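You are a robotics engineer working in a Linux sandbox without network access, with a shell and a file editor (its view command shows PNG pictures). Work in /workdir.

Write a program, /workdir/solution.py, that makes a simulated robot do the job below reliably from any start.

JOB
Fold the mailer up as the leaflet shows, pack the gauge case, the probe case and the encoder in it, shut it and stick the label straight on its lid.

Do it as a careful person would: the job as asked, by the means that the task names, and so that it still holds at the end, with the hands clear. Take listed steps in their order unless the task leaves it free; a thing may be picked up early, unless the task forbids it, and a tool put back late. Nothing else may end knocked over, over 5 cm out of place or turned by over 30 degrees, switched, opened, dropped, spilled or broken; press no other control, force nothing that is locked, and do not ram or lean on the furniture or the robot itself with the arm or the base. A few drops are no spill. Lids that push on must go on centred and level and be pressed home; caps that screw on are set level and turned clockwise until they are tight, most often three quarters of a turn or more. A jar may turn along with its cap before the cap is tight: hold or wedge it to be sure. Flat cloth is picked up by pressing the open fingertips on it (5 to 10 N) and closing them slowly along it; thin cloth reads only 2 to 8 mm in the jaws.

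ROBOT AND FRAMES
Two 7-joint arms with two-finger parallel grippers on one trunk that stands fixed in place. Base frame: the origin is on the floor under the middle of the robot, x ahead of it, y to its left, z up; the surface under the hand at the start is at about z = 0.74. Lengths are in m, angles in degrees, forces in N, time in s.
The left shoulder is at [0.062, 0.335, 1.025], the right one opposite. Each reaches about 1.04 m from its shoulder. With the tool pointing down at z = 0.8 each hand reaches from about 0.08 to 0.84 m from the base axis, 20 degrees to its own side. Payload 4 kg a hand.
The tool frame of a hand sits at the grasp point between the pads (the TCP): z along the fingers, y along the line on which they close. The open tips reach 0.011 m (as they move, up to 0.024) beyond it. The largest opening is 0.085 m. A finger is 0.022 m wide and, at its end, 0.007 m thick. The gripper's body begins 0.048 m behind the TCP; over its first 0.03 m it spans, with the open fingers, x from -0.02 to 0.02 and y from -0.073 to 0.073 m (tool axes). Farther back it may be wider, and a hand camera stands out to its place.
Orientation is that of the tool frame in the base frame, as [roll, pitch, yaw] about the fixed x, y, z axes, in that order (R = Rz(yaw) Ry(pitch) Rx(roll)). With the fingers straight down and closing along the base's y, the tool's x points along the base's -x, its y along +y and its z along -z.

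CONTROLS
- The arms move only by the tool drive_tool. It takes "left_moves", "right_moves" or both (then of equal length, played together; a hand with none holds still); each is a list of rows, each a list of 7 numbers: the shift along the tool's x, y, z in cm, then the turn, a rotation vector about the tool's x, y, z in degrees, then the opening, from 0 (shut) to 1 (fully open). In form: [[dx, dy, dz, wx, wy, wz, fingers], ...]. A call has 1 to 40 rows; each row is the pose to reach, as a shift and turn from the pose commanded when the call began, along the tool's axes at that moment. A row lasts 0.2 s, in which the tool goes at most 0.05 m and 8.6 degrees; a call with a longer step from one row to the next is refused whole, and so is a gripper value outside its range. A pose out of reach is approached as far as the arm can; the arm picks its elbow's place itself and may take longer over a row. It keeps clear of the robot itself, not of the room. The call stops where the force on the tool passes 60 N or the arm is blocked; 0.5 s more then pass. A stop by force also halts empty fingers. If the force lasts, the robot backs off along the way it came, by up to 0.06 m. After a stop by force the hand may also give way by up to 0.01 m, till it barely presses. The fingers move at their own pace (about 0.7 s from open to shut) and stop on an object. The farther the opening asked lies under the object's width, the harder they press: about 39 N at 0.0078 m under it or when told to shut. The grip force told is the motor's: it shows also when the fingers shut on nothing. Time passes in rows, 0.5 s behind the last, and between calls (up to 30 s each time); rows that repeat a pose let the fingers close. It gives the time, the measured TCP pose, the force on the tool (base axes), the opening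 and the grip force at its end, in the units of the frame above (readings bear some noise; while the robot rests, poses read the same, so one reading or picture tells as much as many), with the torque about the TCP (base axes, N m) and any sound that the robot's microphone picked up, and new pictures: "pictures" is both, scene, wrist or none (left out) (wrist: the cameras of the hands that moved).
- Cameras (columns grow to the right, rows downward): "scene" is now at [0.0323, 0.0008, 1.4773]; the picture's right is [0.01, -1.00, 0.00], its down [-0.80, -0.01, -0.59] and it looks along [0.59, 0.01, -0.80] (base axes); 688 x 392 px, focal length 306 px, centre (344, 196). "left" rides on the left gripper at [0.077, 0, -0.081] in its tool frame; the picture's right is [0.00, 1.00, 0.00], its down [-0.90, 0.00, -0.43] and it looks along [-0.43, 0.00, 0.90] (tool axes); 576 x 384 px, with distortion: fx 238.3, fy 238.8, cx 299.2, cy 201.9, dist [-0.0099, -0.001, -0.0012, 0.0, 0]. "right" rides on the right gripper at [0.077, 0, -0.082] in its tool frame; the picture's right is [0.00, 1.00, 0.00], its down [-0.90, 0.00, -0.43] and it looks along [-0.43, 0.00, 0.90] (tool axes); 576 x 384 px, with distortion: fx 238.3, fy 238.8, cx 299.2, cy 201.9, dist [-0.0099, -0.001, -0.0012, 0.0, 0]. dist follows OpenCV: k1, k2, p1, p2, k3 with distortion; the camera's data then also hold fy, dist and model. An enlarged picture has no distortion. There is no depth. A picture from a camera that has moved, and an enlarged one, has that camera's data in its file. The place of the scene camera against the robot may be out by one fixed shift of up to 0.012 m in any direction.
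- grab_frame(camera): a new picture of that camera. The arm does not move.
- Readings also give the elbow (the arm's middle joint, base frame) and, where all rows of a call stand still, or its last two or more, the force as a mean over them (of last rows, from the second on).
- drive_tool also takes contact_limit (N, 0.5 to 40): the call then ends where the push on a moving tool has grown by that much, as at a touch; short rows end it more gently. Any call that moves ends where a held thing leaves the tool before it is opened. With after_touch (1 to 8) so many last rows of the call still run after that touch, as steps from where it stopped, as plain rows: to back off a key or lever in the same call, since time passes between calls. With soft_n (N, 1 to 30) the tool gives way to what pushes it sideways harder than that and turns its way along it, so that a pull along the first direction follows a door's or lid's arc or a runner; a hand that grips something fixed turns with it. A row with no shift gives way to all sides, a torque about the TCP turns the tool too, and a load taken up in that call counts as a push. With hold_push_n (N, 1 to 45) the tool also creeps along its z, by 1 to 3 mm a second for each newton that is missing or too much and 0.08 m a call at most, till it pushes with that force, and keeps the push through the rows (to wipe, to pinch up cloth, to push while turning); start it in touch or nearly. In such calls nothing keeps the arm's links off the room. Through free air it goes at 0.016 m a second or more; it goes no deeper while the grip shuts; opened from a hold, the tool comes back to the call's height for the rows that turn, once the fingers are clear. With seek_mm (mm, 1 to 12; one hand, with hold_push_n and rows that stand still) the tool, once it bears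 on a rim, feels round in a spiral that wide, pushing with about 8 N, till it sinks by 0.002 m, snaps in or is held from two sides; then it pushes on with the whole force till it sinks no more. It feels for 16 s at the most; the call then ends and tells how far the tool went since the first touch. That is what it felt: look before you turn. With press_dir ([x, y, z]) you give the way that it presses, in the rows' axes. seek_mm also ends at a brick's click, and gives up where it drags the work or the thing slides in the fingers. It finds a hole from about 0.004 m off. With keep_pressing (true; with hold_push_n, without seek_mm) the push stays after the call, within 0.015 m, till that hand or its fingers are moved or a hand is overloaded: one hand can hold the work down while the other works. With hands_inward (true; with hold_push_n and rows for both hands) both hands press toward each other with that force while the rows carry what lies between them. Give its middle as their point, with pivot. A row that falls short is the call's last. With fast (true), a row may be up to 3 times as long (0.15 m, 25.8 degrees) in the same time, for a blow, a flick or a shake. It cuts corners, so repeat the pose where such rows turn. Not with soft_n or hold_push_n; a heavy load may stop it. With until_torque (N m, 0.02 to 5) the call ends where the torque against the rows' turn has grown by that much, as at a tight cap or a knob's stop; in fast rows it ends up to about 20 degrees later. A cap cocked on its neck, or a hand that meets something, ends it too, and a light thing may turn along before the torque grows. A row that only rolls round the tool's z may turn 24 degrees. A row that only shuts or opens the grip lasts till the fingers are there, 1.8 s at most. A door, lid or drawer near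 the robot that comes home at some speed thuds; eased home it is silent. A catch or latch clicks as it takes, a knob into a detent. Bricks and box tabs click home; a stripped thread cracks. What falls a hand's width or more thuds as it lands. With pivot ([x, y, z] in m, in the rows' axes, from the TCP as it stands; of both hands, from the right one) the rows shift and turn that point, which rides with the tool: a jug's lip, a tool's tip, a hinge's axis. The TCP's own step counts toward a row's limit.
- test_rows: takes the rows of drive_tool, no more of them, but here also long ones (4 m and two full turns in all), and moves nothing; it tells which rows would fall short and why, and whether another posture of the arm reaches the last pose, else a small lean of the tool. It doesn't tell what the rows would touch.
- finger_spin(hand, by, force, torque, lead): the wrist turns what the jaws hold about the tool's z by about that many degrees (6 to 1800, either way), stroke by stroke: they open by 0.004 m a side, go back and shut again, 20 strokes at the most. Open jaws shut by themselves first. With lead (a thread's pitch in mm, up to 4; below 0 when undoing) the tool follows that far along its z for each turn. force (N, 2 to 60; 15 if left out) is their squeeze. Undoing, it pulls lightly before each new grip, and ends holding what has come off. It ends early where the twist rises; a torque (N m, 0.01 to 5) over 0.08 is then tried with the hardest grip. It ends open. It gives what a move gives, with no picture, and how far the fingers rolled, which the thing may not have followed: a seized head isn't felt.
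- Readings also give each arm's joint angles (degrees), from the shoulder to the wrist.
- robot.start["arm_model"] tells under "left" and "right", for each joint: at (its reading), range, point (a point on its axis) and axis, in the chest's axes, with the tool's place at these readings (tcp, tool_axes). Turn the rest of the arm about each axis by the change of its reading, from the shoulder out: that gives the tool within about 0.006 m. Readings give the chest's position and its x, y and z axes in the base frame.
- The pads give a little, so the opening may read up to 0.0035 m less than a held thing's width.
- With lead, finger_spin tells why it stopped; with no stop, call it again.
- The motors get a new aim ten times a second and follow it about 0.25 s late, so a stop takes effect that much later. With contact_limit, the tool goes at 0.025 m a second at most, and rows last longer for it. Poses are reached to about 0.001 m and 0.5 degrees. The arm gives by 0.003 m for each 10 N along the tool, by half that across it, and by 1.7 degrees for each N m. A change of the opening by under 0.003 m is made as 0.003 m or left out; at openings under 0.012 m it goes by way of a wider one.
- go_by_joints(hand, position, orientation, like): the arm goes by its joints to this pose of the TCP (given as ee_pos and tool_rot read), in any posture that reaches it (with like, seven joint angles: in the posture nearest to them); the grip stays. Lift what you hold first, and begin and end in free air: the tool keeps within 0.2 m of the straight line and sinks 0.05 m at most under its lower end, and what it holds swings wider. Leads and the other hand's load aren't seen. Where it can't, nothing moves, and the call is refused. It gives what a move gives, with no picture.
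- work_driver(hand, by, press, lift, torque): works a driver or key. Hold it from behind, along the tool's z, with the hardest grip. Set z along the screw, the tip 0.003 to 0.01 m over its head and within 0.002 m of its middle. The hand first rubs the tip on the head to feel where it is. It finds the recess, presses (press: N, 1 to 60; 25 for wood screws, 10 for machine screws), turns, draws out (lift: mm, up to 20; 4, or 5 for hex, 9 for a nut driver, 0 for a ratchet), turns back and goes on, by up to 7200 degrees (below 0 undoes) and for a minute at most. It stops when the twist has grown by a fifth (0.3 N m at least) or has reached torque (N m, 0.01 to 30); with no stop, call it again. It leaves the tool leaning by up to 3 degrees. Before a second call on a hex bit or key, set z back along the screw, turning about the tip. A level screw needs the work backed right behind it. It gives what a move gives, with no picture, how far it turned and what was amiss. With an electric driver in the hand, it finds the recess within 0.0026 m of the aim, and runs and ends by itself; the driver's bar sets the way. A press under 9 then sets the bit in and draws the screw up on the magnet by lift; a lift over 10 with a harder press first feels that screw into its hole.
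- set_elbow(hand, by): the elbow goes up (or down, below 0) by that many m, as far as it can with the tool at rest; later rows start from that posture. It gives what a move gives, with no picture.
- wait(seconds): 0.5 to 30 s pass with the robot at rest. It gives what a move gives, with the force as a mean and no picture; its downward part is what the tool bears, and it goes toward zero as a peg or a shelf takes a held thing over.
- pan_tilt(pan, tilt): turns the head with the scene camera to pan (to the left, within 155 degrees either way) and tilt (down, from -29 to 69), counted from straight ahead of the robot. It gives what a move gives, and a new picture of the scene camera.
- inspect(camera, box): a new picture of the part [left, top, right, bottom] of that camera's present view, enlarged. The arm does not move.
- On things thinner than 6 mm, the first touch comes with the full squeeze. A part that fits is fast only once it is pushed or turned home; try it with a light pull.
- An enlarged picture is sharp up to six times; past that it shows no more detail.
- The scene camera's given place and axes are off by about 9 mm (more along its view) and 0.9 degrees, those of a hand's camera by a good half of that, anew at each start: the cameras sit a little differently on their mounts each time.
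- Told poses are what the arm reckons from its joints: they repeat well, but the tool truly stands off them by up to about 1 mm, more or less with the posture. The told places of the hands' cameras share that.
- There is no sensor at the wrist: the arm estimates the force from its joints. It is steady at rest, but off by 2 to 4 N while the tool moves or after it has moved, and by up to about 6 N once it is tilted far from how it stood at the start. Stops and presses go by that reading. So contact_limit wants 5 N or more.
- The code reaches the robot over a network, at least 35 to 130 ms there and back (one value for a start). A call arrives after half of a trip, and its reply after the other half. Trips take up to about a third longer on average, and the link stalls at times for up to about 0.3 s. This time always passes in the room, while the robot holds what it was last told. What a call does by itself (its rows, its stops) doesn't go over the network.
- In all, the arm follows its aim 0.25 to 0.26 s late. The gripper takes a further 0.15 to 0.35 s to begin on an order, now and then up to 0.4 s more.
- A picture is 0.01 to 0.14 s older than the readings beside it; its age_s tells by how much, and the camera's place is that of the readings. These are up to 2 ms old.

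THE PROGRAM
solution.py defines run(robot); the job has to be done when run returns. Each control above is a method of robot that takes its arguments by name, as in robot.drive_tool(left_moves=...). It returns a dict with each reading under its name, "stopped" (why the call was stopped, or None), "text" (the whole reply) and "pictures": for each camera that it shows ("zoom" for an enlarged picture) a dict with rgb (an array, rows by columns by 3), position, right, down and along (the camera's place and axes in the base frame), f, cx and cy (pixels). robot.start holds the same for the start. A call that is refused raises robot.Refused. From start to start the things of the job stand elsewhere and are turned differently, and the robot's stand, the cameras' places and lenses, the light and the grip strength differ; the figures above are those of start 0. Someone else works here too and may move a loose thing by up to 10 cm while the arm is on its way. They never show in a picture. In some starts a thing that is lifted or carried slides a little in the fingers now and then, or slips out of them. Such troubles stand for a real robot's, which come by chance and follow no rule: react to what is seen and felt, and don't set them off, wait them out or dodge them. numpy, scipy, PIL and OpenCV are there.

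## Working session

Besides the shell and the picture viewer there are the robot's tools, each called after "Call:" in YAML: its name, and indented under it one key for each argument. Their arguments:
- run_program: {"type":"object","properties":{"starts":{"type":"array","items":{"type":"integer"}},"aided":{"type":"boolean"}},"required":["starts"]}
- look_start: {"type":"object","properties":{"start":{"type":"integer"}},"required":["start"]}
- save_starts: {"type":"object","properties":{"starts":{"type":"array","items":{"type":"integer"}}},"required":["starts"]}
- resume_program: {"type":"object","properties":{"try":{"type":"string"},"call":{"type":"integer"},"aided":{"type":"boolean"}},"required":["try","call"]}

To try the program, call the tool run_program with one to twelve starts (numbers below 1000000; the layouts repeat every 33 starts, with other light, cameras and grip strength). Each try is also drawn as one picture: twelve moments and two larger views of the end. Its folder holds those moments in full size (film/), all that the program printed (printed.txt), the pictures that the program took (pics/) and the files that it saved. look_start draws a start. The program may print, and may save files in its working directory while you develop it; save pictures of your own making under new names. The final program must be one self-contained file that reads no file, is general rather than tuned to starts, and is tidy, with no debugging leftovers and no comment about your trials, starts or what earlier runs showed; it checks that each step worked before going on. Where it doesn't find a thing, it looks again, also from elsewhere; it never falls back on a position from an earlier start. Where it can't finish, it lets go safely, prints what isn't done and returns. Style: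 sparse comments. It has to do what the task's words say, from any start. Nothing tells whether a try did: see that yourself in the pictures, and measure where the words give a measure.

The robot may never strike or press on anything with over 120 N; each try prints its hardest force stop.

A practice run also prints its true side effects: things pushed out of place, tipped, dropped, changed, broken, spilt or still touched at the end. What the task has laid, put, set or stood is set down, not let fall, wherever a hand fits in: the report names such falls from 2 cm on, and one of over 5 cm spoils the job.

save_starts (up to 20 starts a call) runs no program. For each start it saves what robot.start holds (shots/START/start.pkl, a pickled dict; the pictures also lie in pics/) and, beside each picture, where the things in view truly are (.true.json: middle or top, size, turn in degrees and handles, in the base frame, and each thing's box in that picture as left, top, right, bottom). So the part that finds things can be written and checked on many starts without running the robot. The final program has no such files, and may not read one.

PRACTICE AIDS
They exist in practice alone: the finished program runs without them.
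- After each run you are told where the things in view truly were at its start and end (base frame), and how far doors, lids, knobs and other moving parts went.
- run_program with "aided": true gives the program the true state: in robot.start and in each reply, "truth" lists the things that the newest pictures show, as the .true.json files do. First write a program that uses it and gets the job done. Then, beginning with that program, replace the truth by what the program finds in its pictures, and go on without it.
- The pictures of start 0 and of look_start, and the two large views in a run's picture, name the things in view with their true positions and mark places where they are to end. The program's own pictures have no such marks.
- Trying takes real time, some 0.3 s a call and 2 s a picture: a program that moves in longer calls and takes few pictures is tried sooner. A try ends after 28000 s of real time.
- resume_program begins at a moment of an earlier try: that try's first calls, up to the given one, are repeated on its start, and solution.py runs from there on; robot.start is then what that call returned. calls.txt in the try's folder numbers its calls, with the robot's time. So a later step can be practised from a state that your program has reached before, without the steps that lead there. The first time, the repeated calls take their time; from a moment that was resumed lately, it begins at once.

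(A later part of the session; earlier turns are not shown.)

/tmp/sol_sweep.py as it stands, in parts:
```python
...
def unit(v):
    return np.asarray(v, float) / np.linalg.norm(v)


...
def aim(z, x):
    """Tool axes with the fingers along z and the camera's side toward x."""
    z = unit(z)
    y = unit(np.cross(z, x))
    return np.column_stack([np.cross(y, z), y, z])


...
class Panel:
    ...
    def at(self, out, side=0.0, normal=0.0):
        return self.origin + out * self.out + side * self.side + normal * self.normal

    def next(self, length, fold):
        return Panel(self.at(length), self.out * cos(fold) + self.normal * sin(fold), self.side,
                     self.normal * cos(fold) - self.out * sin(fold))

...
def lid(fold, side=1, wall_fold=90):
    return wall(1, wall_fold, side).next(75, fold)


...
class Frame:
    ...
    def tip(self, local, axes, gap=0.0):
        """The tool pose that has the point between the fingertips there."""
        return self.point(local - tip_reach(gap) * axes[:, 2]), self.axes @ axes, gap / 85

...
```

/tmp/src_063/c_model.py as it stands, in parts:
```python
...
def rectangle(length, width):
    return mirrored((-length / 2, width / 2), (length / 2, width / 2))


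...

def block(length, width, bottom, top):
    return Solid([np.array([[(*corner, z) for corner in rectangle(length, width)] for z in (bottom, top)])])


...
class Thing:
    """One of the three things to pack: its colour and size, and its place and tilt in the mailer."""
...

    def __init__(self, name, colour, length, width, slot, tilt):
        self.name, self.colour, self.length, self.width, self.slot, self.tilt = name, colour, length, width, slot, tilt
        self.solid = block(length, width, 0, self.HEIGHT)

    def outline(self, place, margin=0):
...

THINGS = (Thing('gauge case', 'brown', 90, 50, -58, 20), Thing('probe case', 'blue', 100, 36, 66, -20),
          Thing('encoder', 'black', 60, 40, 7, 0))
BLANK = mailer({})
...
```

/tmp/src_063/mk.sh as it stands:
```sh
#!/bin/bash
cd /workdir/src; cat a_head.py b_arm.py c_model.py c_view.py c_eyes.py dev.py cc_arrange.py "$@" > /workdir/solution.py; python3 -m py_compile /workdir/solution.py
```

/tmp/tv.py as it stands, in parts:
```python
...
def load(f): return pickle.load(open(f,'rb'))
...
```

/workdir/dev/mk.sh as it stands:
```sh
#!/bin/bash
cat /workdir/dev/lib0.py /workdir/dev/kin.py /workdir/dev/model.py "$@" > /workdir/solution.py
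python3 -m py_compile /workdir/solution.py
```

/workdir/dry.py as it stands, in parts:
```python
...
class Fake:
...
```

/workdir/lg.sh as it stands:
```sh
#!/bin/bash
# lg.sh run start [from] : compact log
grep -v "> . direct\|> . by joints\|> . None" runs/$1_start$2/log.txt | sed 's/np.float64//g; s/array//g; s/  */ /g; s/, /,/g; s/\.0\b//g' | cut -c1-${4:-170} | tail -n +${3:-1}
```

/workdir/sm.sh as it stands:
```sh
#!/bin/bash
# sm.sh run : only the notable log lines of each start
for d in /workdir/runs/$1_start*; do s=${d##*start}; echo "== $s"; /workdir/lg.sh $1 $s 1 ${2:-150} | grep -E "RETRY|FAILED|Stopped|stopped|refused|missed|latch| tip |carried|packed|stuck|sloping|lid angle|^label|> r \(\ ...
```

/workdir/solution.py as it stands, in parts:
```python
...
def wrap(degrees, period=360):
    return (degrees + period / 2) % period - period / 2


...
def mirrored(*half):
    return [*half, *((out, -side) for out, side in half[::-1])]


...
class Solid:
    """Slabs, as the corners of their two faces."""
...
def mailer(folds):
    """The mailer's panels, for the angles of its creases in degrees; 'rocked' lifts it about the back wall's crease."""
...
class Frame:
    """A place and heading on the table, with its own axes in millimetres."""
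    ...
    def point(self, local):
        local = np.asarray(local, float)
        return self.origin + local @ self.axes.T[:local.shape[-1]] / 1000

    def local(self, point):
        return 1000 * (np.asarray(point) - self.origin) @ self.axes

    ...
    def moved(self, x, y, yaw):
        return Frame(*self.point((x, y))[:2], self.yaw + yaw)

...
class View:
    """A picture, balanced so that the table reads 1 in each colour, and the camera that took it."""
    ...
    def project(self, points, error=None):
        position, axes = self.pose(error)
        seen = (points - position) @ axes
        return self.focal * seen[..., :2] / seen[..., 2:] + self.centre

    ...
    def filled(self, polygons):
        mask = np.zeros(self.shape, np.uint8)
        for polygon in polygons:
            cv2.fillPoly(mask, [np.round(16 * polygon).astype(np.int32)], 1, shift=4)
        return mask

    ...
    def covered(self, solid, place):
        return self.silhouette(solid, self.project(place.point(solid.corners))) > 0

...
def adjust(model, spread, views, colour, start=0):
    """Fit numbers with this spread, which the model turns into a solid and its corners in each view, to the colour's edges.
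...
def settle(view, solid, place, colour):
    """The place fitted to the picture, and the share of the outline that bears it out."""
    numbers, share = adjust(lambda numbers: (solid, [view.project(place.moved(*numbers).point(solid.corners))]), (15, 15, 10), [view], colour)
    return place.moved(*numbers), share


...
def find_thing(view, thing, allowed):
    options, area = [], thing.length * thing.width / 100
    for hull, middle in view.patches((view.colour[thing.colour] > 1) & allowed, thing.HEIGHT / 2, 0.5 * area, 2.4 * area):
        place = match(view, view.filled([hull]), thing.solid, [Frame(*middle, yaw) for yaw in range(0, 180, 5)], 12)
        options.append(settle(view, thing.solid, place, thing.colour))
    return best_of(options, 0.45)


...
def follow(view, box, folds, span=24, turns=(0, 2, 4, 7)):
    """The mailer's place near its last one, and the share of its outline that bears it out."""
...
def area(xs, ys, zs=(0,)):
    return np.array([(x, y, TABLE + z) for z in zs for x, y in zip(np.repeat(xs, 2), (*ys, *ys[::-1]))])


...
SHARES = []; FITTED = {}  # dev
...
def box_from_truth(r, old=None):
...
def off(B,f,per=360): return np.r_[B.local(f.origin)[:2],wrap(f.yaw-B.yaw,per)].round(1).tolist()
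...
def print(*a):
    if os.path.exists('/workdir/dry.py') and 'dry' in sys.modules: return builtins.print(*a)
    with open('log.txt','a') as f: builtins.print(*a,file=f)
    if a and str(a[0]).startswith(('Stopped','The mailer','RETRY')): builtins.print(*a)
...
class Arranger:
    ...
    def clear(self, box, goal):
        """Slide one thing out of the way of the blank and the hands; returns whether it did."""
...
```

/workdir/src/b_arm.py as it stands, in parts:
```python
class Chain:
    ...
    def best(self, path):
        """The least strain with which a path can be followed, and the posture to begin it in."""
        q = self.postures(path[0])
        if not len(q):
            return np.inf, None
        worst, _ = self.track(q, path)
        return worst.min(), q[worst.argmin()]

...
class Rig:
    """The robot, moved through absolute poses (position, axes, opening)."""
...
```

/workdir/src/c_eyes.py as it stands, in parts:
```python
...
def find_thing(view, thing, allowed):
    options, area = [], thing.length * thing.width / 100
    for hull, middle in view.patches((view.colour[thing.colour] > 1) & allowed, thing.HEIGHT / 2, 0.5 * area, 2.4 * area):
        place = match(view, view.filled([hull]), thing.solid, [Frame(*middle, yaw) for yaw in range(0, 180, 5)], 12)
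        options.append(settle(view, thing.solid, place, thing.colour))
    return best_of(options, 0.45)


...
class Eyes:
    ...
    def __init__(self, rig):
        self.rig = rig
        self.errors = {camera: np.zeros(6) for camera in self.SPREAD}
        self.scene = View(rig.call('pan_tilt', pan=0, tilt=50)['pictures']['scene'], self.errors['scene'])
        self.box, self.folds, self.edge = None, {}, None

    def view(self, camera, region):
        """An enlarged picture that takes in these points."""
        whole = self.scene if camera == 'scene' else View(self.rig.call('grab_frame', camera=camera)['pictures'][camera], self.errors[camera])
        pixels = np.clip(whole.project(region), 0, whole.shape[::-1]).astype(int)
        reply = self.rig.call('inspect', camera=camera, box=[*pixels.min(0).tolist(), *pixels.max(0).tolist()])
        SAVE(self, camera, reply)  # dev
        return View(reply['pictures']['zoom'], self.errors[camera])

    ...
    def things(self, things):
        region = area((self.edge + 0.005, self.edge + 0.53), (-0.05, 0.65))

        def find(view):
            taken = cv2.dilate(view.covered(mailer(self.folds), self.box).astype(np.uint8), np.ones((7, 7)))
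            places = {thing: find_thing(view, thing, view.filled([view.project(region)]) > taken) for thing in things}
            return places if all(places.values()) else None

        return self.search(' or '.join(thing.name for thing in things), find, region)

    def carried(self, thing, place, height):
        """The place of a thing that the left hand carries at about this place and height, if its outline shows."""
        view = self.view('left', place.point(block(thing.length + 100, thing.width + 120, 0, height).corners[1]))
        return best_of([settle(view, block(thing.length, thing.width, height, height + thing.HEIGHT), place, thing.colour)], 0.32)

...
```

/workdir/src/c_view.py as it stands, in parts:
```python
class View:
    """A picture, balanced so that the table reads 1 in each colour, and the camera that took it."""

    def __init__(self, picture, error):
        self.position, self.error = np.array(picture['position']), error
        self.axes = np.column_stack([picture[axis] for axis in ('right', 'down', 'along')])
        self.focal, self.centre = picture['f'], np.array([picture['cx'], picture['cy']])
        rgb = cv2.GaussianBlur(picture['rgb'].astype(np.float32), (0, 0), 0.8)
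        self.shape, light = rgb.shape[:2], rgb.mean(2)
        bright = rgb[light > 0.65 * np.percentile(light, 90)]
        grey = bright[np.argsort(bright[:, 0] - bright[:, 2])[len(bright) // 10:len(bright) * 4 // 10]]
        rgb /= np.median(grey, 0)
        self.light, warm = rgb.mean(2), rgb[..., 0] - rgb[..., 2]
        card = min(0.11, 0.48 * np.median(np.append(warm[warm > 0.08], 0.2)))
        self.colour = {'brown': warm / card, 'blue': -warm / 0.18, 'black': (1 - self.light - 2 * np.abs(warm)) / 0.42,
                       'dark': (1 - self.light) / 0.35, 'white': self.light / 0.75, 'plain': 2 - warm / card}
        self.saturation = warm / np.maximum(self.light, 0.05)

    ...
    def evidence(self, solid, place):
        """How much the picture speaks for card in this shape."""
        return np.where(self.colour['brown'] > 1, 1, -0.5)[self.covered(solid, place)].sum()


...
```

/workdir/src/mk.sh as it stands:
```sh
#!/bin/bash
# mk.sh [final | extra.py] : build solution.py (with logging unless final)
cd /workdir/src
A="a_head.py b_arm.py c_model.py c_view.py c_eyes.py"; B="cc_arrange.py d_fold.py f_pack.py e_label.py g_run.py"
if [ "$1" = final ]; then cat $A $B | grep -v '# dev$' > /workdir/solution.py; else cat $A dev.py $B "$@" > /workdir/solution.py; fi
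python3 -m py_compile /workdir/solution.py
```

```bash
cd /workdir; sed -i 's#; echo; done# | sed "s/packed[^|]*|//g; s/carried[^|]*|//g; s/lid angle 90[^|]*|//; s/[a-z]* tip \\([0-9.]*\\)[^|]*|/\\1/g; s/The mailer.*//; s/(.....\\? hand)//g; s/latch 0 2 [^|]*|/L /g; s/> . row [23] : the held[^|]*|//g; s/sloping[^|]*|/S /g; s/  */ /g"; echo; done#' sm.sh; ./sm.sh 066 | cut -c1-700; ./lg.sh 066 8 | tail -12; grep "> r" runs/066_start8/log.txt | tail -6; ./lg.sh 066 11 | tail -12; cat /tmp/s0.txt /tmp/s1.txt | grep "{\|Stop\|Trace\|File" | cut -c1-330; cat /tmp/s0.txt /tmp/s1.txt | wc -l
```

```text
== 10
 19.2 36 23 L L label [-0.2,-0.2,-0.5]| > r ((0.2),0,1,45,45,6) | S stuck [-0.2,1.9,-0.7] [0.99] ([0.4,1,76],(0.1),2)| 
== 11
FAILED ['run','prepare','clear','things','search']| Stopped: the gauge case or probe case or encoder was not found. Not done: lay the blank ready,fold the mailer,pack the three things,shut the lid,stick| 
== 12
 19.7 37.5 24 L L > l refused [ 54. 28. 74. 86. 154. -86. -72.] [ 3. 22. -11. 78. 11. 93. 25.] | label [0.6,1,0.2]| > r ((0.1),0,1,45,45,6) | S stuck [2.6,2,-0.6] [1] ([2.1,1.9,76],(-0.5),2)| 
== 14
 20 36.4 23.5 L L label [-0,-0,0.5]| > r ((0.5),0,1,45,45,6) | S stuck [0.2,3.1,-0.4] [1] ([-1,3.4,76],(-0.4),2)| 
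== 8
 18.7 36.9 22.1 latch 0 0 [105.5,1.1,6.3] 9.2 [ 1. -5. 51.]| latch -3 2 [105.9,1.5,5.8] 9.9 [ 0. -5. 34.]| L > r travel missed ([20,1,-6],[1,1,0])| > r row 16 : CONTACT ([5,0,26],[2,-2,7])| FAILED ['run','fold_lid','step','crease_tuck','stroke']| Stopped: a fold met more resistance than it should. Not done: fold the mailer,pack the three things,shut the lid,stick the label on.| > r travel missed ([-1,1,-4],[1,-0,2])| 
== 9
 19.3 37.2 23 L L label [0.2,0.9,-0.3]| > r ((1.8),0,1,45,45,6) | > r refused [-28. 8. -24. 114. -51. 35. -9.] [ -56. 21. -84. 117. -106. -37. 15.] | > r refused [-41. 14. -52. 116. -71. -0. -5.] [ -56. 21. -84. 117. -106. -37. 15.] | S S stuck [1.7,0.3,-0] [1] ([4,-1.2,76],(1.3),2)| 
 35 left wing [((0.81),539)] e[-0.2,-0.4,-0.1] t575 R[0,-3,28] [0.436,0.041] -92 liw=100 llw=91 lid=-4 riw=101 rwt=78
 36 hold [((0.51),0)] e[-0.4,-0.4,-0] t598 L[-2,2,28] [0.436,0.041] -92 liw=100 lwt=79 lid=-4 rwt=78
 37 right wing [((0.62),1902)] e[-0.5,-0.2,-0.1] t625 L[-2,1,28] [0.436,0.041] -92 liw=101 lwt=79 riw=102 rlw=52
 38 right wing [((0.66),1490)] e[-0.4,-0.2,-0.1] t648 L[-2,1,28] [0.436,0.041] -92 liw=101 lwt=78 riw=102 rlw=92
 39 tuck flap [((0.67),5493)] e[-0.5,-0.1,0] t671 L[-2,1,27] [0.437,0.041] -92 liw=101 lwt=78 riw=102 tf=40
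 > r travel missed ([20,1,-6],[1,1,0])
 > r stopped in row 16 (right hand): CONTACT ([5,0,26],[2,-2,7])
FAILED ['run','fold_lid','step','crease_tuck','stroke']
 q l[27,40,-20,126,105,22,39] ey0.21 r[28,40,-26,67,19,74,-145] ey-0.21
 failed t693 L[-4,2,28] R[1,-3,7] [0.436,0.041] -92 liw=101 llw=91 lwt=78 lid=-3 rlw=92 tf=25
Stopped: a fold met more resistance than it should. Not done: fold the mailer,pack the three things,shut the lid,stick the label on.
 > r travel missed ([-1,1,-4],[1,-0,2])
   > r by joints 0.0 0.0 0.96 
   > r by joints 19.1 19.2 1.05 
   > r by joints 0.0 0.0 1.02 
   > r travel missed ([20.0, 1.0, -6.0], [1.0, 1.0, 0.0])
   > r stopped in row 16 (right hand): CONTACT ([5.0, 0.0, 26.0], [2.0, -2.0, 7.0])
   > r travel missed ([-1.0, 1.0, -4.0], [1.0, -0.0, 2.0])
 > c ((0.92),[-4.8,-6.5,0.3,-0.7,10.9,4.4,0.4,-0.4,-0.3,-3.9,0,1.1,-0.1,0.2,-0.3,-1.9,1,8.1,-0.4,0.2,-0]) 
 10 prepare [0.99] e[0.1,0.2,0.3] t51 [0.473,0.073] -100 
 > l [(17,[0.44,0.375],[0.44,0.41]),(11,[0.658,0.322],[0.66,0.375]),(62,[0.838,0.212],[0.745,0.355])] 
 13 prepare [0.99] e[0,0.2,0.3] t78 [0.473,0.073] -100 
 > l [(11,[0.658,0.322],[0.66,0.375]),(61,[0.838,0.211],[0.745,0.35])] 
 17 prepare [0.99] e[-0,0.1,0.3] t103 [0.473,0.073] -100 
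 > l [(64,[0.838,0.212],[0.755,0.355])] 
 20 prepare [0.99] e[-0,0.2,0.3] t121 R[4,0,-1] [0.473,0.073] -100 
FAILED ['run','prepare','clear','things','search']
 q l[-41,10,-43,89,7,84,148] ey0.38 r[-11,7,-7,89,1,84,4] ey-0.35
 failed t137 [0.473,0.073] -100 
Stopped: the gauge case or probe case or encoder was not found. Not done: lay the blank ready,fold the mailer,pack the three things,shut the lid,stick the label on.
2 e0.34 lab 0.55 -0.27 -120 yaw -135 box 0.39 0.08 s8  cpu82 {'fold_ear:wallE': 60, 'bend_tuck:rlimit4': 3} ['pack'] Stopped: the gauge case could not be packed. Not done: pack the three things, shut the lid, stick the label on.
4 e0.44 lab 0.72 -0.25 -90 yaw -91 box 0.49 0.03 s0 0.1 cpu29 {'stand_clear:llimit5': 6, 'take:llimit5': 6}
5 e0.37 lab 0.73 -0.43 -103 yaw -121 box 0.49 0.03 s0 0.1 cpu31 {'take:wallH': 81}
6 e0.42 lab 0.68 -0.50 -73 yaw -119 box 0.49 0.02 s0 2.2 cpu31 {'take:wallH': 105}
8 e0.32 lab 0.58 -0.43 -107 yaw -106 box 0.43 0.03 s2 1.8 cpu26 {'calibrate:rlimit7': 5, 'bend_tuck:rlimit4': 4, 'stick:rlimit4': 3}
12 e0.31 lab 0.71 -0.32 -60 yaw -87 box 0.44 0.04 s2 1.9 cpu33 {'fold_ear:wallE': 17, 'bend_tuck:rlimit4': 3}
13 e0.41 lab 0.66 -0.29 -90 yaw -80 box 0.45 0.03 s1 0.3 cpu31 {'stick:rlimit4': 3}
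15 e0.45 lab 0.67 -0.45 -87 yaw -135 box 0.68 0.03 s1  cpu6  ['prepare', 'w', 'drag', 'approach'] Stopped: the left arm cannot reach its work. Not done: lay the blank ready, fold the mailer, pack the three things, shut the lid, stick the label on.
16 e0.32 lab 0.56 -0.28 -95 yaw -81 box 0.38 0.07 s1  cpu12 {'fold_front_wall:lmiss': 25} ['fold_tray', 'step', 'fold_ear', 'approach'] Stopped: the left arm cannot reach its work. Not done: fold the mailer, pack the three things, shut the lid, stick the label on.
24 e0.31 lab 0.53 -0.39 -114 yaw -110 box 0.42 0.04 s1  cpu16 {'stand_clear:wallH': 32, 'calibrate:rlimit7': 3} ['fold_lid', 'step', 'bend_tuck', 'approach'] Stopped: the right arm cannot reach its work. Not done: fold the mailer, pack the three things, shut the lid, stick the label on.
31 e0.35 lab 0.48 -0.37 -78 yaw -91 box 0.48 0.06 s1 2.4 cpu44 {'stick:rlimit4': 10, 'stand_clear:rlimit4': 4}
33 e0.33 lab 0.61 -0.43 -124 yaw -78 box 0.45 0.03 s2 0.6 cpu28 {'stand_clear:llimit5': 7, 'take:llimit5': 7}
35 e0.42 lab 0.64 -0.47 -75 yaw -134 box 0.49 0.03 s2 2.2 cpu28 {'stick:rlimit4': 5}
36 e0.34 lab 0.50 -0.41 -96 yaw -117 box 0.46 0.03 s0 2.1 cpu25 {'stick:rlimit4': 3}
41 e0.35 lab 0.66 -0.29 -60 yaw -61 box 0.43 0.04 s1  cpu20  ['fold_lid', 'step', 'bend_tuck', 'approach'] Stopped: the right arm cannot reach its work. Not done: fold the mailer, pack the three things, shut the lid, stick the label on.
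42 e0.42 lab 0.68 -0.26 -73 yaw -77 box 0.48 0.07 s0 0.7 cpu41 {'stand_clear:llimit5': 6, 'la:llimit5': 6}
43 e0.40 lab 0.54 -0.49 -62 yaw -118 box 0.49 0.04 s2 2.3 cpu30 {'stick:rlimit4': 7, 'stand_clear:rlimit5': 7}
45 e0.39 lab 0.67 -0.29 -64 yaw -92 box 0.44 0.03 s1 1.0 cpu47 {'bend_tuck:rlimit4': 3}
47 e0.38 lab 0.56 -0.29 -66 yaw -105 box 0.44 0.09 s0 1.9 cpu33 {'fold_ear:feeder': 3}
49 e0.41 lab 0.62 -0.39 -50 yaw -66 box 0.49 0.03 s1 2.2 cpu21 {'stick:rlimit4': 3}
50 e0.34 lab 0.53 -0.37 -102 yaw -130 box 0.46 0.06 s4 1.9 cpu23 {'calibrate:rlimit7': 3}
53 e0.30 lab 0.64 -0.41 -55 yaw -84 box 0.42 0.04 s0  cpu15  ['fold_lid', 'step', 'bend_tuck', 'approach'] Stopped: the right arm cannot reach its work. Not done: fold the mailer, pack the three things, shut the lid, stick the label on.
49
```

```bash
cd /workdir; grep -c "thing" runs/066_start9/log.txt; ./lg.sh 066 9 | grep "thing\|gap" | tr '\n' '|'; python3 - <<'E'
import pickle,cv2,numpy as np,importlib.util,glob
spec=importlib.util.spec_from_file_location('s','/workdir/solution.py'); S=importlib.util.module_from_spec(spec); spec.loader.exec_module(S)
ims=[]
for f in sorted(glob.glob('runs/066_start11/d*.pkl'))[11:]:
    d=pickle.load(open(f,'rb'))
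    if d['tag']!='things': continue
    v=S.View(d['zoom'],d['errors'][d['cam']]); B=S.Frame(*d['box']); e=d['edge']; region=S.area((e+.005,e+.53),(-.05,.65))
    taken = cv2.dilate(v.covered(S.BLANK, B).astype(np.uint8), np.ones((7, 7))); S.SHARES.clear()
    r=[S.find_thing(v,t,v.filled([v.project(region)])>taken) for t in S.THINGS]; print(f[-7:-4],d['cam'],S.SHARES); ims.append(cv2.resize(d['zoom']['rgb'],(688,392)))
cv2.imwrite('/tmp/a.png',np.hstack([ims[-4],ims[-2]])[...,::-1])
E
```

```text
3
 thing [-0.2,1.7,-0.5] [0.571 0.414]| > l gap 50 | thing [-2.1,-0,0.9] [0.691 0.355]| > l gap 36 | thing [1.6,-0.6,0.4] [0.816 0.349]| > l gap 40 |011 scene [0.51, 0.81, 0.36]
012 scene [0.53, 0.81, 0.45]
014 scene [0.53, 0.84, 0.41]
015 scene [0.56, 0.83, 0.41]
016 left [0.74, 0.96, 0.79]
018 scene [0.51, 0.81, 0.41]
019 scene [0.51, 0.86, 0.45]
021 scene [0.51, 0.86, 0.0]
022 scene [0.53, 0.83, 0.0]
023 left [0.79, 0.81, 0.27]
024 left [0.81, 1.0, 0.0]
025 left [0.78, 0.91, 0.38]
```

View /tmp/a.png

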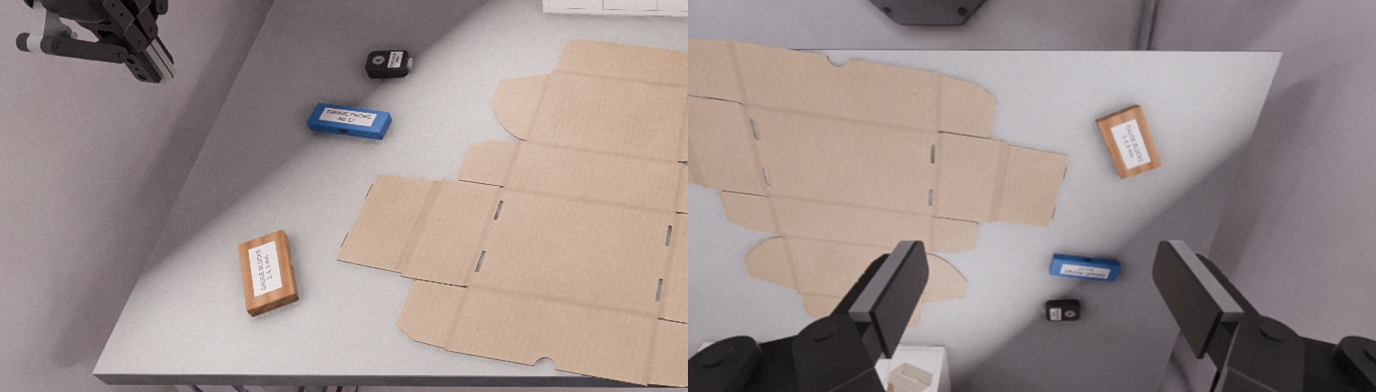

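```bash
cd /workdir; cat > /tmp/ti.py <<'E'
import pickle,cv2,numpy as np,importlib.util,glob,sys,collections
spec=importlib.util.spec_from_file_location('s','/workdir/solution.py'); S=importlib.util.module_from_spec(spec); spec.loader.exec_module(S)
cv2.setNumThreads(1)
R=collections.defaultdict(list)
for run in sorted(glob.glob('runs/06[3-9]*')+glob.glob('runs/0[7-9]*')):
  if len(sys.argv)>1 and not any(a in run for a in sys.argv[1:]): continue
  for f in sorted(glob.glob(run+'/d*.pkl')):
    d=pickle.load(open(f,'rb'))
    if d['tag']!='things' or not d['truth']: continue
    v=S.View(d['zoom'],d['errors'][d['cam']]); B=S.Frame(*d['box']); e=d['edge']; region=S.area((e+.005,e+.53),(-.05,.65))
    taken = cv2.dilate(v.covered(S.mailer(d['folds']), B).astype(np.uint8), np.ones((7, 7)))
    for t in S.THINGS:
        T=d['truth'].get(t.name)
        if not T or np.linalg.norm(B.local(T['centre']))<110: continue
        S.SHARES.clear(); r=S.find_thing(v,t,v.filled([v.project(region)])>taken); tf=S.Frame(*T['centre'][:2],T['yaw'])
        err=S.off(tf,r,180) if r else [np.nan]*3; R[t.name].append([S.SHARES[-1],np.hypot(*err[:2]),abs(err[2])])
        if not r or np.hypot(*err[:2])>9 or abs(err[2])>7: print(f[5:-4],d['cam'],t.name[:3],S.SHARES,err)
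for k,a in R.items():
    a=np.array(a); print(k,len(a),'share',np.percentile(a[:,0],[0,5,50]).round(2),'mm',np.nanpercentile(a[:,1],[50,95,100]).round(1),'deg',np.nanpercentile(a[:,2],[50,95,100]).round(1))
E
export OMP_NUM_THREADS=1 OPENBLAS_NUM_THREADS=1; time python3 /tmp/ti.py
```

```text
064_start4/d065 scene enc [0.44] [nan, nan, nan]
066_start11/d011 scene enc [0.36] [nan, nan, nan]
066_start11/d012 scene enc [0.45] [-0.8, -1.1, 19.8]
066_start11/d014 scene enc [0.41] [nan, nan, nan]
066_start11/d015 scene enc [0.41] [nan, nan, nan]
066_start11/d018 scene enc [0.41] [nan, nan, nan]
066_start11/d019 scene enc [0.45] [-0.7, -1.0, 19.8]
066_start11/d021 scene enc [0.0] [nan, nan, nan]
066_start11/d022 scene enc [0.0] [nan, nan, nan]
066_start11/d023 left enc [0.27] [nan, nan, nan]
066_start11/d024 left enc [0.0] [nan, nan, nan]
066_start11/d025 left enc [0.38] [nan, nan, nan]
066_start8/d011 scene enc [0.65] [4.7, -1.3, 8.2]
gauge case 112 share [0.48 0.5  0.59] mm [3.2 6.9 7.2] deg [0.5 1.7 3.3]
probe case 128 share [0.5  0.52 0.82] mm [3.6 6.2 6.4] deg [0.6 1.7 2. ]
encoder 168 share [0.   0.42 0.59] mm [4.1 8.  8.4] deg [ 1.   4.6 19.8]
real	1m7.719s
user	0m40.437s
sys	0m0.755s
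```

```bash
cd /workdir; cat > /tmp/tt.py <<'E'
# tracker regression on saved pictures: uses the next picture's folds (what was accepted) and the truth
import pickle,cv2,numpy as np,importlib.util,glob,sys,collections,os
spec=importlib.util.spec_from_file_location('s',os.environ.get('SOL','/workdir/solution.py')); S=importlib.util.module_from_spec(spec); spec.loader.exec_module(S)
cv2.setNumThreads(1)
for run in sys.argv[1:]:
  D=[pickle.load(open(f,'rb')) for f in sorted(glob.glob(f'runs/{run}/d*.pkl'))]; A=[]; ev=[]
  for d,n in zip(D,D[1:]):
    if d['tag'] not in('hold','fold_tray','fold_lid','pack','shut','stick') or d['cam']!='scene': continue
    v=S.View(d['zoom'],d['errors']['scene']); B=S.Frame(*d['box']); folds=n['folds'] if n['tag']!='hold' else {**n['folds'],**({} if 'rocked' not in n['folds'] or n['folds']['rocked'] or 'lid' in n['folds'] else {'rocked':21,'back':21})} if d['tag']!='hold' else d['folds']
    if d['tag']=='hold': folds=d['folds']
    b,sh=S.follow(v,B,folds); T=S.box_from_truth({'truth':list(d['truth'].values())})
    if folds!=d['folds']: ev.append(int(v.evidence(S.mailer(folds),b)-v.evidence(S.mailer(d['folds']),b)))
    if T and not folds.get('rocked'): e=S.off(T,b); A.append([sh,np.hypot(*e[:2]),abs(e[2])])
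  A=np.array(A); print(run,len(A),'share',np.percentile(A[:,0],[0,50]).round(2),'mm',np.percentile(A[:,1],[50,100]).round(1),'deg',A[:,2].max(),sorted(ev)[:5])
E
export OMP_NUM_THREADS=1 OPENBLAS_NUM_THREADS=1; cp solution.py /tmp/old.py; python3 - <<'E'
import sys; sys.path.insert(0,'/tmp'); from sub import sub
sub('c_view.py',"""        self.light, warm = rgb.mean(2), rgb[..., 0] - rgb[..., 2]
""","""        self.light = rgb.mean(2)
        rgb /= np.clip(cv2.blur(cv2.morphologyEx(self.light, cv2.MORPH_CLOSE, np.ones((71, 71))), (9, 9)), 0.4, 1)[..., None]
        light, warm = rgb.mean(2), rgb[..., 0] - rgb[..., 2]
""")
sub('c_view.py',"'black': (1 - self.light - 2 * np.abs(warm)) / 0.42","'black': (1 - light - 2 * np.abs(warm)) / 0.42")
sub('c_view.py',"warm / np.maximum(self.light, 0.05)","warm / np.maximum(light, 0.05)")
sub('c_view.py','"""A picture, balanced so that the table reads 1 in each colour, and the camera that took it."""','"""A picture, balanced so that the table reads 1 in each colour, in broad shadows too, and the camera that took it."""')
E
src/mk.sh; RUNS="064_start17 064_start6 065_start3 065_start8 066_start10 066_start12"; (SOL=/tmp/old.py python3 /tmp/tt.py $RUNS > /tmp/o1.txt 2>&1 & python3 /tmp/tt.py $RUNS > /tmp/o2.txt 2>&1; python3 /tmp/ti.py; wait); cat /tmp/o1.txt /tmp/o2.txt
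```

```text
066_start11/d011 scene enc [0.41] [nan, nan, nan]
066_start11/d012 scene enc [0.45] [-0.9, -1.1, 20.0]
066_start11/d014 scene enc [0.36] [nan, nan, nan]
066_start11/d015 scene enc [0.45] [-7.8, -3.9, 18.1]
066_start11/d018 scene enc [0.45] [-0.8, -1.4, 20.1]
066_start11/d019 scene enc [0.45] [-0.5, -0.7, 19.4]
gauge case 112 share [0.47 0.5  0.6 ] mm [3.2 6.9 7.2] deg [0.5 1.5 2.8]
probe case 128 share [0.5  0.52 0.83] mm [3.6 6.1 6.3] deg [0.6 1.6 1.9]
encoder 168 share [0.36 0.47 0.59] mm [4.  8.2 8.7] deg [ 1.   4.4 20.1]
064_start17 27 share [0.54 0.78] mm [1.6 2. ] deg 0.4 [14, 400, 474, 545, 837]
064_start6 27 share [0.49 0.75] mm [1.6 2.2] deg 0.4 [252, 377, 484, 500, 783]
065_start3 30 share [0.48 0.73] mm [1.2 2.5] deg 0.4 [65, 397, 501, 510, 1122]
065_start8 29 share [0.5  0.76] mm [0.6 1.1] deg 0.4 [70, 367, 427, 532, 686]
066_start10 30 share [0.54 0.77] mm [1.4 4.1] deg 0.6 [238, 388, 504, 511, 876]
066_start12 30 share [0.47 0.78] mm [1.6 2.5] deg 0.4 [271, 404, 504, 505, 775]
064_start17 27 share [0.55 0.78] mm [1.6 2. ] deg 0.4 [10, 400, 466, 532, 843]
064_start6 27 share [0.5  0.74] mm [1.6 2.3] deg 0.4 [312, 374, 447, 495, 781]
065_start3 30 share [0.45 0.74] mm [1.1 2.5] deg 0.4 [71, 397, 500, 519, 1131]
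065_start8 29 share [0.49 0.76] mm [0.6 1.1] deg 0.5 [65, 367, 418, 545, 729]
066_start10 30 share [0.49 0.75] mm [1.3 2. ] deg 0.5 [234, 388, 504, 524, 866]
066_start12 30 share [0.51 0.78] mm [1.6 2.5] deg 0.4 [274, 404, 500, 505, 782]
```

```bash
cd /workdir; cat > /tmp/oi.py <<'E'
import pickle,cv2,numpy as np,importlib.util,glob,sys
spec=importlib.util.spec_from_file_location('s','/workdir/solution.py'); S=importlib.util.module_from_spec(spec); spec.loader.exec_module(S)
rows=[]
for f in sys.argv[1:]:
    d=pickle.load(open(f'runs/{f}.pkl','rb')); v=S.View(d['zoom'],d['errors'][d['cam']]); row=[]
    for t in S.THINGS:
        T=d['truth'][t.name]; tf=S.Frame(*T['centre'][:2],T['yaw']); P=v.project(tf.point(t.solid.corners)); c=P.mean((0,1)).astype(int); K=4
        x0,y0=c[0]-55,c[1]-45; M=np.array([[K,0,-K*x0],[0,K,-K*y0]],float)
        im=cv2.warpAffine(d['zoom']['rgb'],M,(440,360),flags=cv2.INTER_CUBIC)
        for face in P: cv2.polylines(im,[((face-[x0,y0])*K).round().astype(np.int32)],True,(0,255,0),1)
        row.append(im)
        if not rows: print(t.name,T.get('size'))
    rows.append(np.hstack(row))
cv2.imwrite('/tmp/a.png',np.vstack(rows)[...,::-1])
E
python3 /tmp/oi.py 066_start11/d011 066_start8/d011
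```

```text
gauge case [0.09, 0.05, 0.017]
probe case [0.1, 0.036, 0.017]
encoder [0.06, 0.04, 0.017]
```

View /tmp/a.png

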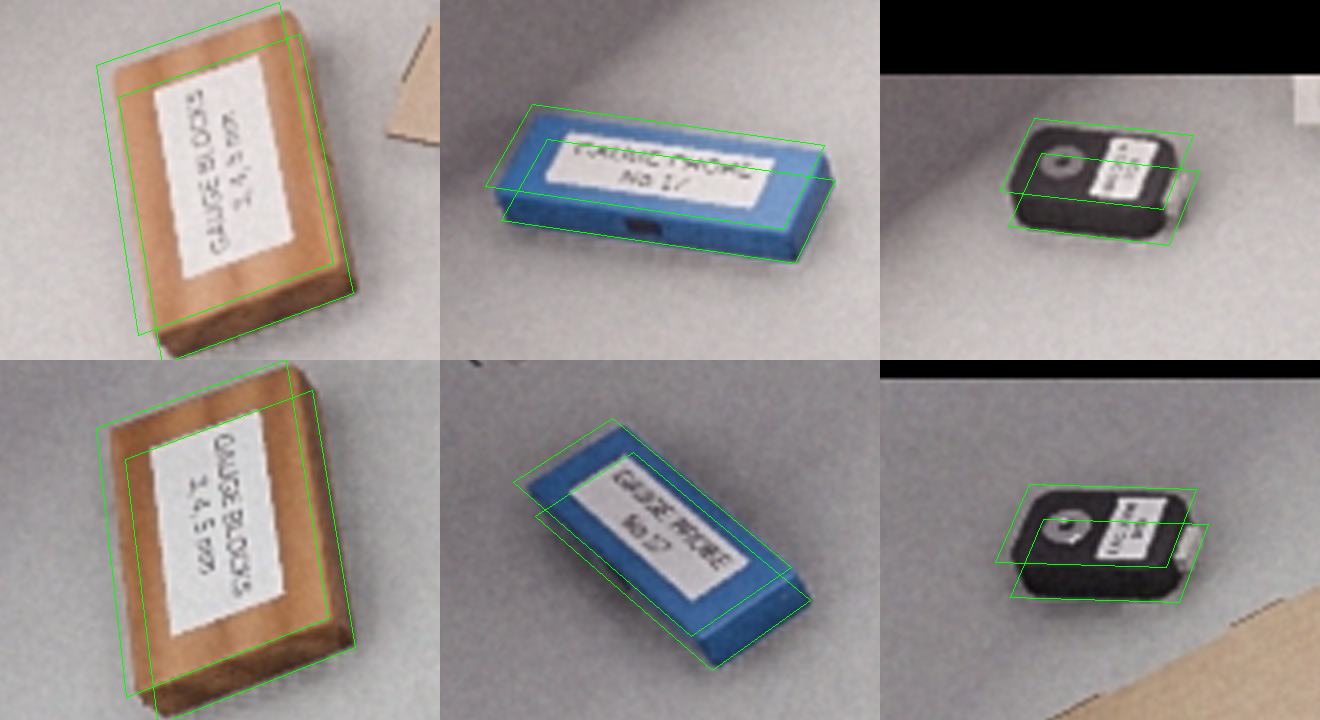

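```bash
cd /workdir; cat > /tmp/fs.py <<'E'
import pickle,cv2,numpy as np,importlib.util,glob,sys
spec=importlib.util.spec_from_file_location('s','/workdir/solution.py'); S=importlib.util.module_from_spec(spec); spec.loader.exec_module(S)
def rounded(l,w,c,b,t):
    ring=S.mirrored((-l/2,w/2-c),(c-l/2,w/2),(l/2-c,w/2),(l/2,w/2-c))
    return S.Solid([np.array([[(*p,z) for p in ring] for z in (b,t)])])
R={t.name:[] for t in S.THINGS}
for run in sorted(glob.glob('runs/06[4-6]*')):
  k=0
  for f in sorted(glob.glob(run+'/d*.pkl')):
    d=pickle.load(open(f,'rb'))
    if d['tag']!='things': continue
    k+=1
    if k>1 and d['cam']=='scene': continue
    v=S.View(d['zoom'],d['errors'][d['cam']])
    for t in S.THINGS:
        T=d['truth'].get(t.name)
        if not T: continue
        tf=S.Frame(*T['centre'][:2],T['yaw']); c0=5 if t.colour=='black' else 1.5
        def model(n):
            s=rounded(t.length+n[3],t.width+n[4],c0,0,16+n[5]); return s,[v.project(tf.moved(*n[:3]).point(s.corners))]
        n,sh=S.adjust(model,(8,8,3,5,3,1.5),[v],t.colour); R[t.name].append([*n[3:],sh,*(tf.axes@[*n[:2],0])[:2]])
for k,a in R.items(): print(k,np.median(a,0).round(2),np.min(a,0)[3].round(2))
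E
python3 /tmp/fs.py
```

```text
gauge case [-1.97 -1.62 -0.35  1.    0.05 -1.81] 0.98
probe case [-1.88 -1.11 -0.31  1.   -0.17 -1.84] 0.92
encoder [-2.05 -0.78 -0.35  0.83 -0.28 -1.68] 0.67
```

```bash
cd /workdir; python3 - <<'E'
import sys; sys.path.insert(0,'/tmp'); from sub import sub
sub('c_model.py',"""def block(length, width, bottom, top):
    return Solid([np.array([[(*corner, z) for corner in rectangle(length, width)] for z in (bottom, top)])])
""","""def prism(outline, bottom, top):
    return Solid([np.array([[(*corner, z) for corner in outline] for z in (bottom, top)])])


def block(length, width, bottom, top):
    return prism(rectangle(length, width), bottom, top)
""")
sub('c_model.py',"""    def __init__(self, name, colour, length, width, slot, tilt):
        self.name, self.colour, self.length, self.width, self.slot, self.tilt = name, colour, length, width, slot, tilt
        self.solid = block(length, width, 0, self.HEIGHT)
""","""    def __init__(self, name, colour, length, width, corner, slot, tilt):
        self.name, self.colour, self.slot, self.tilt = name, colour, slot, tilt
        self.length, self.width, self.corner = length, width, corner

    def solid(self, bottom=0):
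        \"\"\"The shape that it shows, with its rounded edges.\"\"\"
        x, y, cut = self.length / 2 - 1, self.width / 2 - 0.6, self.corner
        return prism(mirrored((-x, y - cut), (cut - x, y), (x - cut, y), (x, y - cut)), bottom, bottom + self.HEIGHT - 1.3)
""")
sub('c_model.py',"""THINGS = (Thing('gauge case', 'brown', 90, 50, -58, 20), Thing('probe case', 'blue', 100, 36, 66, -20),
          Thing('encoder', 'black', 60, 40, 7, 0))""","""THINGS = (Thing('gauge case', 'brown', 90, 50, 1.5, slot=-58, tilt=20),
          Thing('probe case', 'blue', 100, 36, 1.5, slot=66, tilt=-20),
          Thing('encoder', 'black', 60, 40, 5, slot=7, tilt=0))""")
sub('c_eyes.py',"thing.solid,","thing.solid(),",0)
sub('c_eyes.py',"block(thing.length, thing.width, height, height + thing.HEIGHT), place","thing.solid(height), place")
sub('c_eyes.py',"""        region = area((self.edge + 0.005, self.edge + 0.53), (-0.05, 0.65))

        def find(view):
            taken = cv2.dilate(view.covered(mailer(self.folds), self.box).astype(np.uint8), np.ones((7, 7)))
            places = {thing: find_thing(view, thing, view.filled([view.project(region)]) > taken) for thing in things}
            return places if all(places.values()) else None
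""","""        region, places = area((self.edge + 0.005, self.edge + 0.56), (-0.05, 0.65)), {}

        def find(view):
            taken = cv2.dilate(view.covered(mailer(self.folds), self.box).astype(np.uint8), np.ones((7, 7)))
            for thing in things:
                places[thing] = places.get(thing) or find_thing(view, thing, view.filled([view.project(region)]) > taken)
            return places if all(places.values()) else None
""")
E
src/mk.sh; sed -i 's/e+.53/e+.56/' /tmp/ti.py; cat > /tmp/tc.py <<'E'
import pickle,cv2,numpy as np,importlib.util,glob,sys,collections
spec=importlib.util.spec_from_file_location('s','/workdir/solution.py'); S=importlib.util.module_from_spec(spec); spec.loader.exec_module(S)
R=collections.defaultdict(list)
for f in sorted(glob.glob('runs/06[4-9]*/d*.pkl')):
    d=pickle.load(open(f,'rb'))
    if d['tag']!='carried': continue
    v=S.View(d['zoom'],d['errors']['left']); G=S.Frame(*d['box']).moved(-240 if '064' in f[:9] else -255,0,90)
    t=min((t for t in S.THINGS),key=lambda t:abs(t.width-1000*d['state']['left_finger_gap'])); T=d['truth'][t.name]
    p,sh=S.settle(v,t.solid(28),G,t.colour); R[t.name].append([sh,G.local(p.origin)[0]-G.local(T['centre'])[0],G.local(T['centre'])[0],G.local(T['centre'])[2]-36.5,S.wrap(p.yaw-G.yaw)])
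for k,a in R.items(): print(k,len(a),np.percentile(a,[0,50,100],axis=0).T.round(2).tolist())
E
(python3 /tmp/tc.py > /tmp/o1.txt & python3 /tmp/ti.py; wait; cat /tmp/o1.txt)
```

```text
gauge case 112 share [0.86 0.89 1.  ] mm [2.5 4.5 5.3] deg [0.4 0.8 0.9]
probe case 128 share [0.7  0.83 1.  ] mm [3.  4.6 4.8] deg [0.3 1.5 1.8]
encoder 168 share [0.61 0.68 0.78] mm [2.8 7.  7.8] deg [0.5 1.9 2.8]
gauge case 14 [[0.55, 0.99, 1.0], [-2.94, -0.35, 1.19], [-3.13, 0.85, 5.1], [-4.5, -0.5, 0.5], [-1.18, 0.16, 0.77]]
probe case 14 [[0.55, 0.97, 1.0], [-2.25, -0.34, 0.61], [-0.53, 2.38, 5.09], [-1.5, -0.5, 0.5], [-0.69, 0.02, 0.54]]
encoder 24 [[0.25, 0.38, 0.46], [-5.76, -0.44, 3.62], [-4.44, 2.66, 8.44], [-1.5, -0.5, 1.5], [-2.99, 0.36, 6.23]]
```

```bash
cd /workdir; cat > /tmp/bt.py <<'E'
import sys; sys.path.insert(0,'/workdir')
import dry; from dry import *
r=Fake(8); rig=S.Rig(r); ch=rig.chain['right']; X=S.X
for x,y in ((.40,.04),(.42,.03),(.436,.04),(.46,.03),(.5,.03),(.44,.08)):
  box=S.Frame(x,y,-91); out=[]
  for slant,side in ((.8,30),(1.3,52),(2,66)):
   for cam in (1,-1):
    def pinch(lid_fold, fold, gap=0.0, back=0):
        flap = S.lid(lid_fold, 1, 89).next(129.8, fold); slope = S.unit(flap.out + slant * X)
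        return box.tip(flap.at(38, side) + back * slope, S.aim(-slope, cam*X), gap)
    take = [pinch(0, 0, 70, 70), pinch(0, 0, 70), pinch(0, 0)]; bend = [pinch(-fold / 6, fold) for fold in range(10, 101, 10)]; o = [pinch(-10, 75), pinch(-3, 55), pinch(-3, 55, 50), pinch(-3, 55, 50, 70)]
    out.append(round(float(ch.best(take+bend+o)[0]),1))
  print(x,y,out)
E
python3 /tmp/bt.py; cat /tmp/s0.txt /tmp/s1.txt | tail -n +1 | grep "^\(2[5-9]\|5[4-9]\) " | grep "{\|Stop" | cut -c1-250
```

```text
0.4 0.04 [88.5, 90.3, 57.2, 56.8, 1.6, 1.5]
0.42 0.03 [58.3, 59.3, 19.6, 19.4, 1.0, 0.9]
0.436 0.04 [17.5, 18.1, 2.5, 2.4, 0.7, 0.6]
0.46 0.03 [3.2, 3.3, 1.2, 1.1, 0.3, 0.3]
0.5 0.03 [0.8, 0.8, 0.4, 0.3, 0.1, 0.1]
0.44 0.08 [1.3, 1.7, 1.4, 1.4, 0.7, 0.6]
25 e0.38 lab 0.69 -0.33 -122 yaw -82 box 0.49 0.04 s0 0.1 cpu42 {'stand_clear:llimit5': 6, 'take:llimit5': 6}
26 e0.38 lab 0.57 -0.48 -72 yaw -126 box 0.49 0.03 s2 2.1 cpu29 {'stick:rlimit4': 4}
27 e0.42 lab 0.62 -0.28 -92 yaw -112 box 0.48 0.08 s2 1.1 cpu29 {'fold_ear:feeder': 2, 'stand_clear:llimit5': 7, 'slide:llimit5': 6}
28 e0.33 lab 0.60 -0.33 -126 yaw -91 box 0.42 0.04 s0  cpu23 {'calibrate:rlimit7': 4} ['fold_lid', 'step', 'bend_tuck', 'approach'] Stopped: the right arm cannot reach its work. Not done: fold the mailer, pack the three things, shut the lid, stick th
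57 e0.46 lab 0.72 -0.44 -76 yaw -38 box 0.65 -0.08 s0  cpu7  ['prepare', 'w', 'drag', 'approach'] Stopped: the right arm cannot reach its work. Not done: lay the blank ready, fold the mailer, pack the three things, shut the lid, stick the label on.
```

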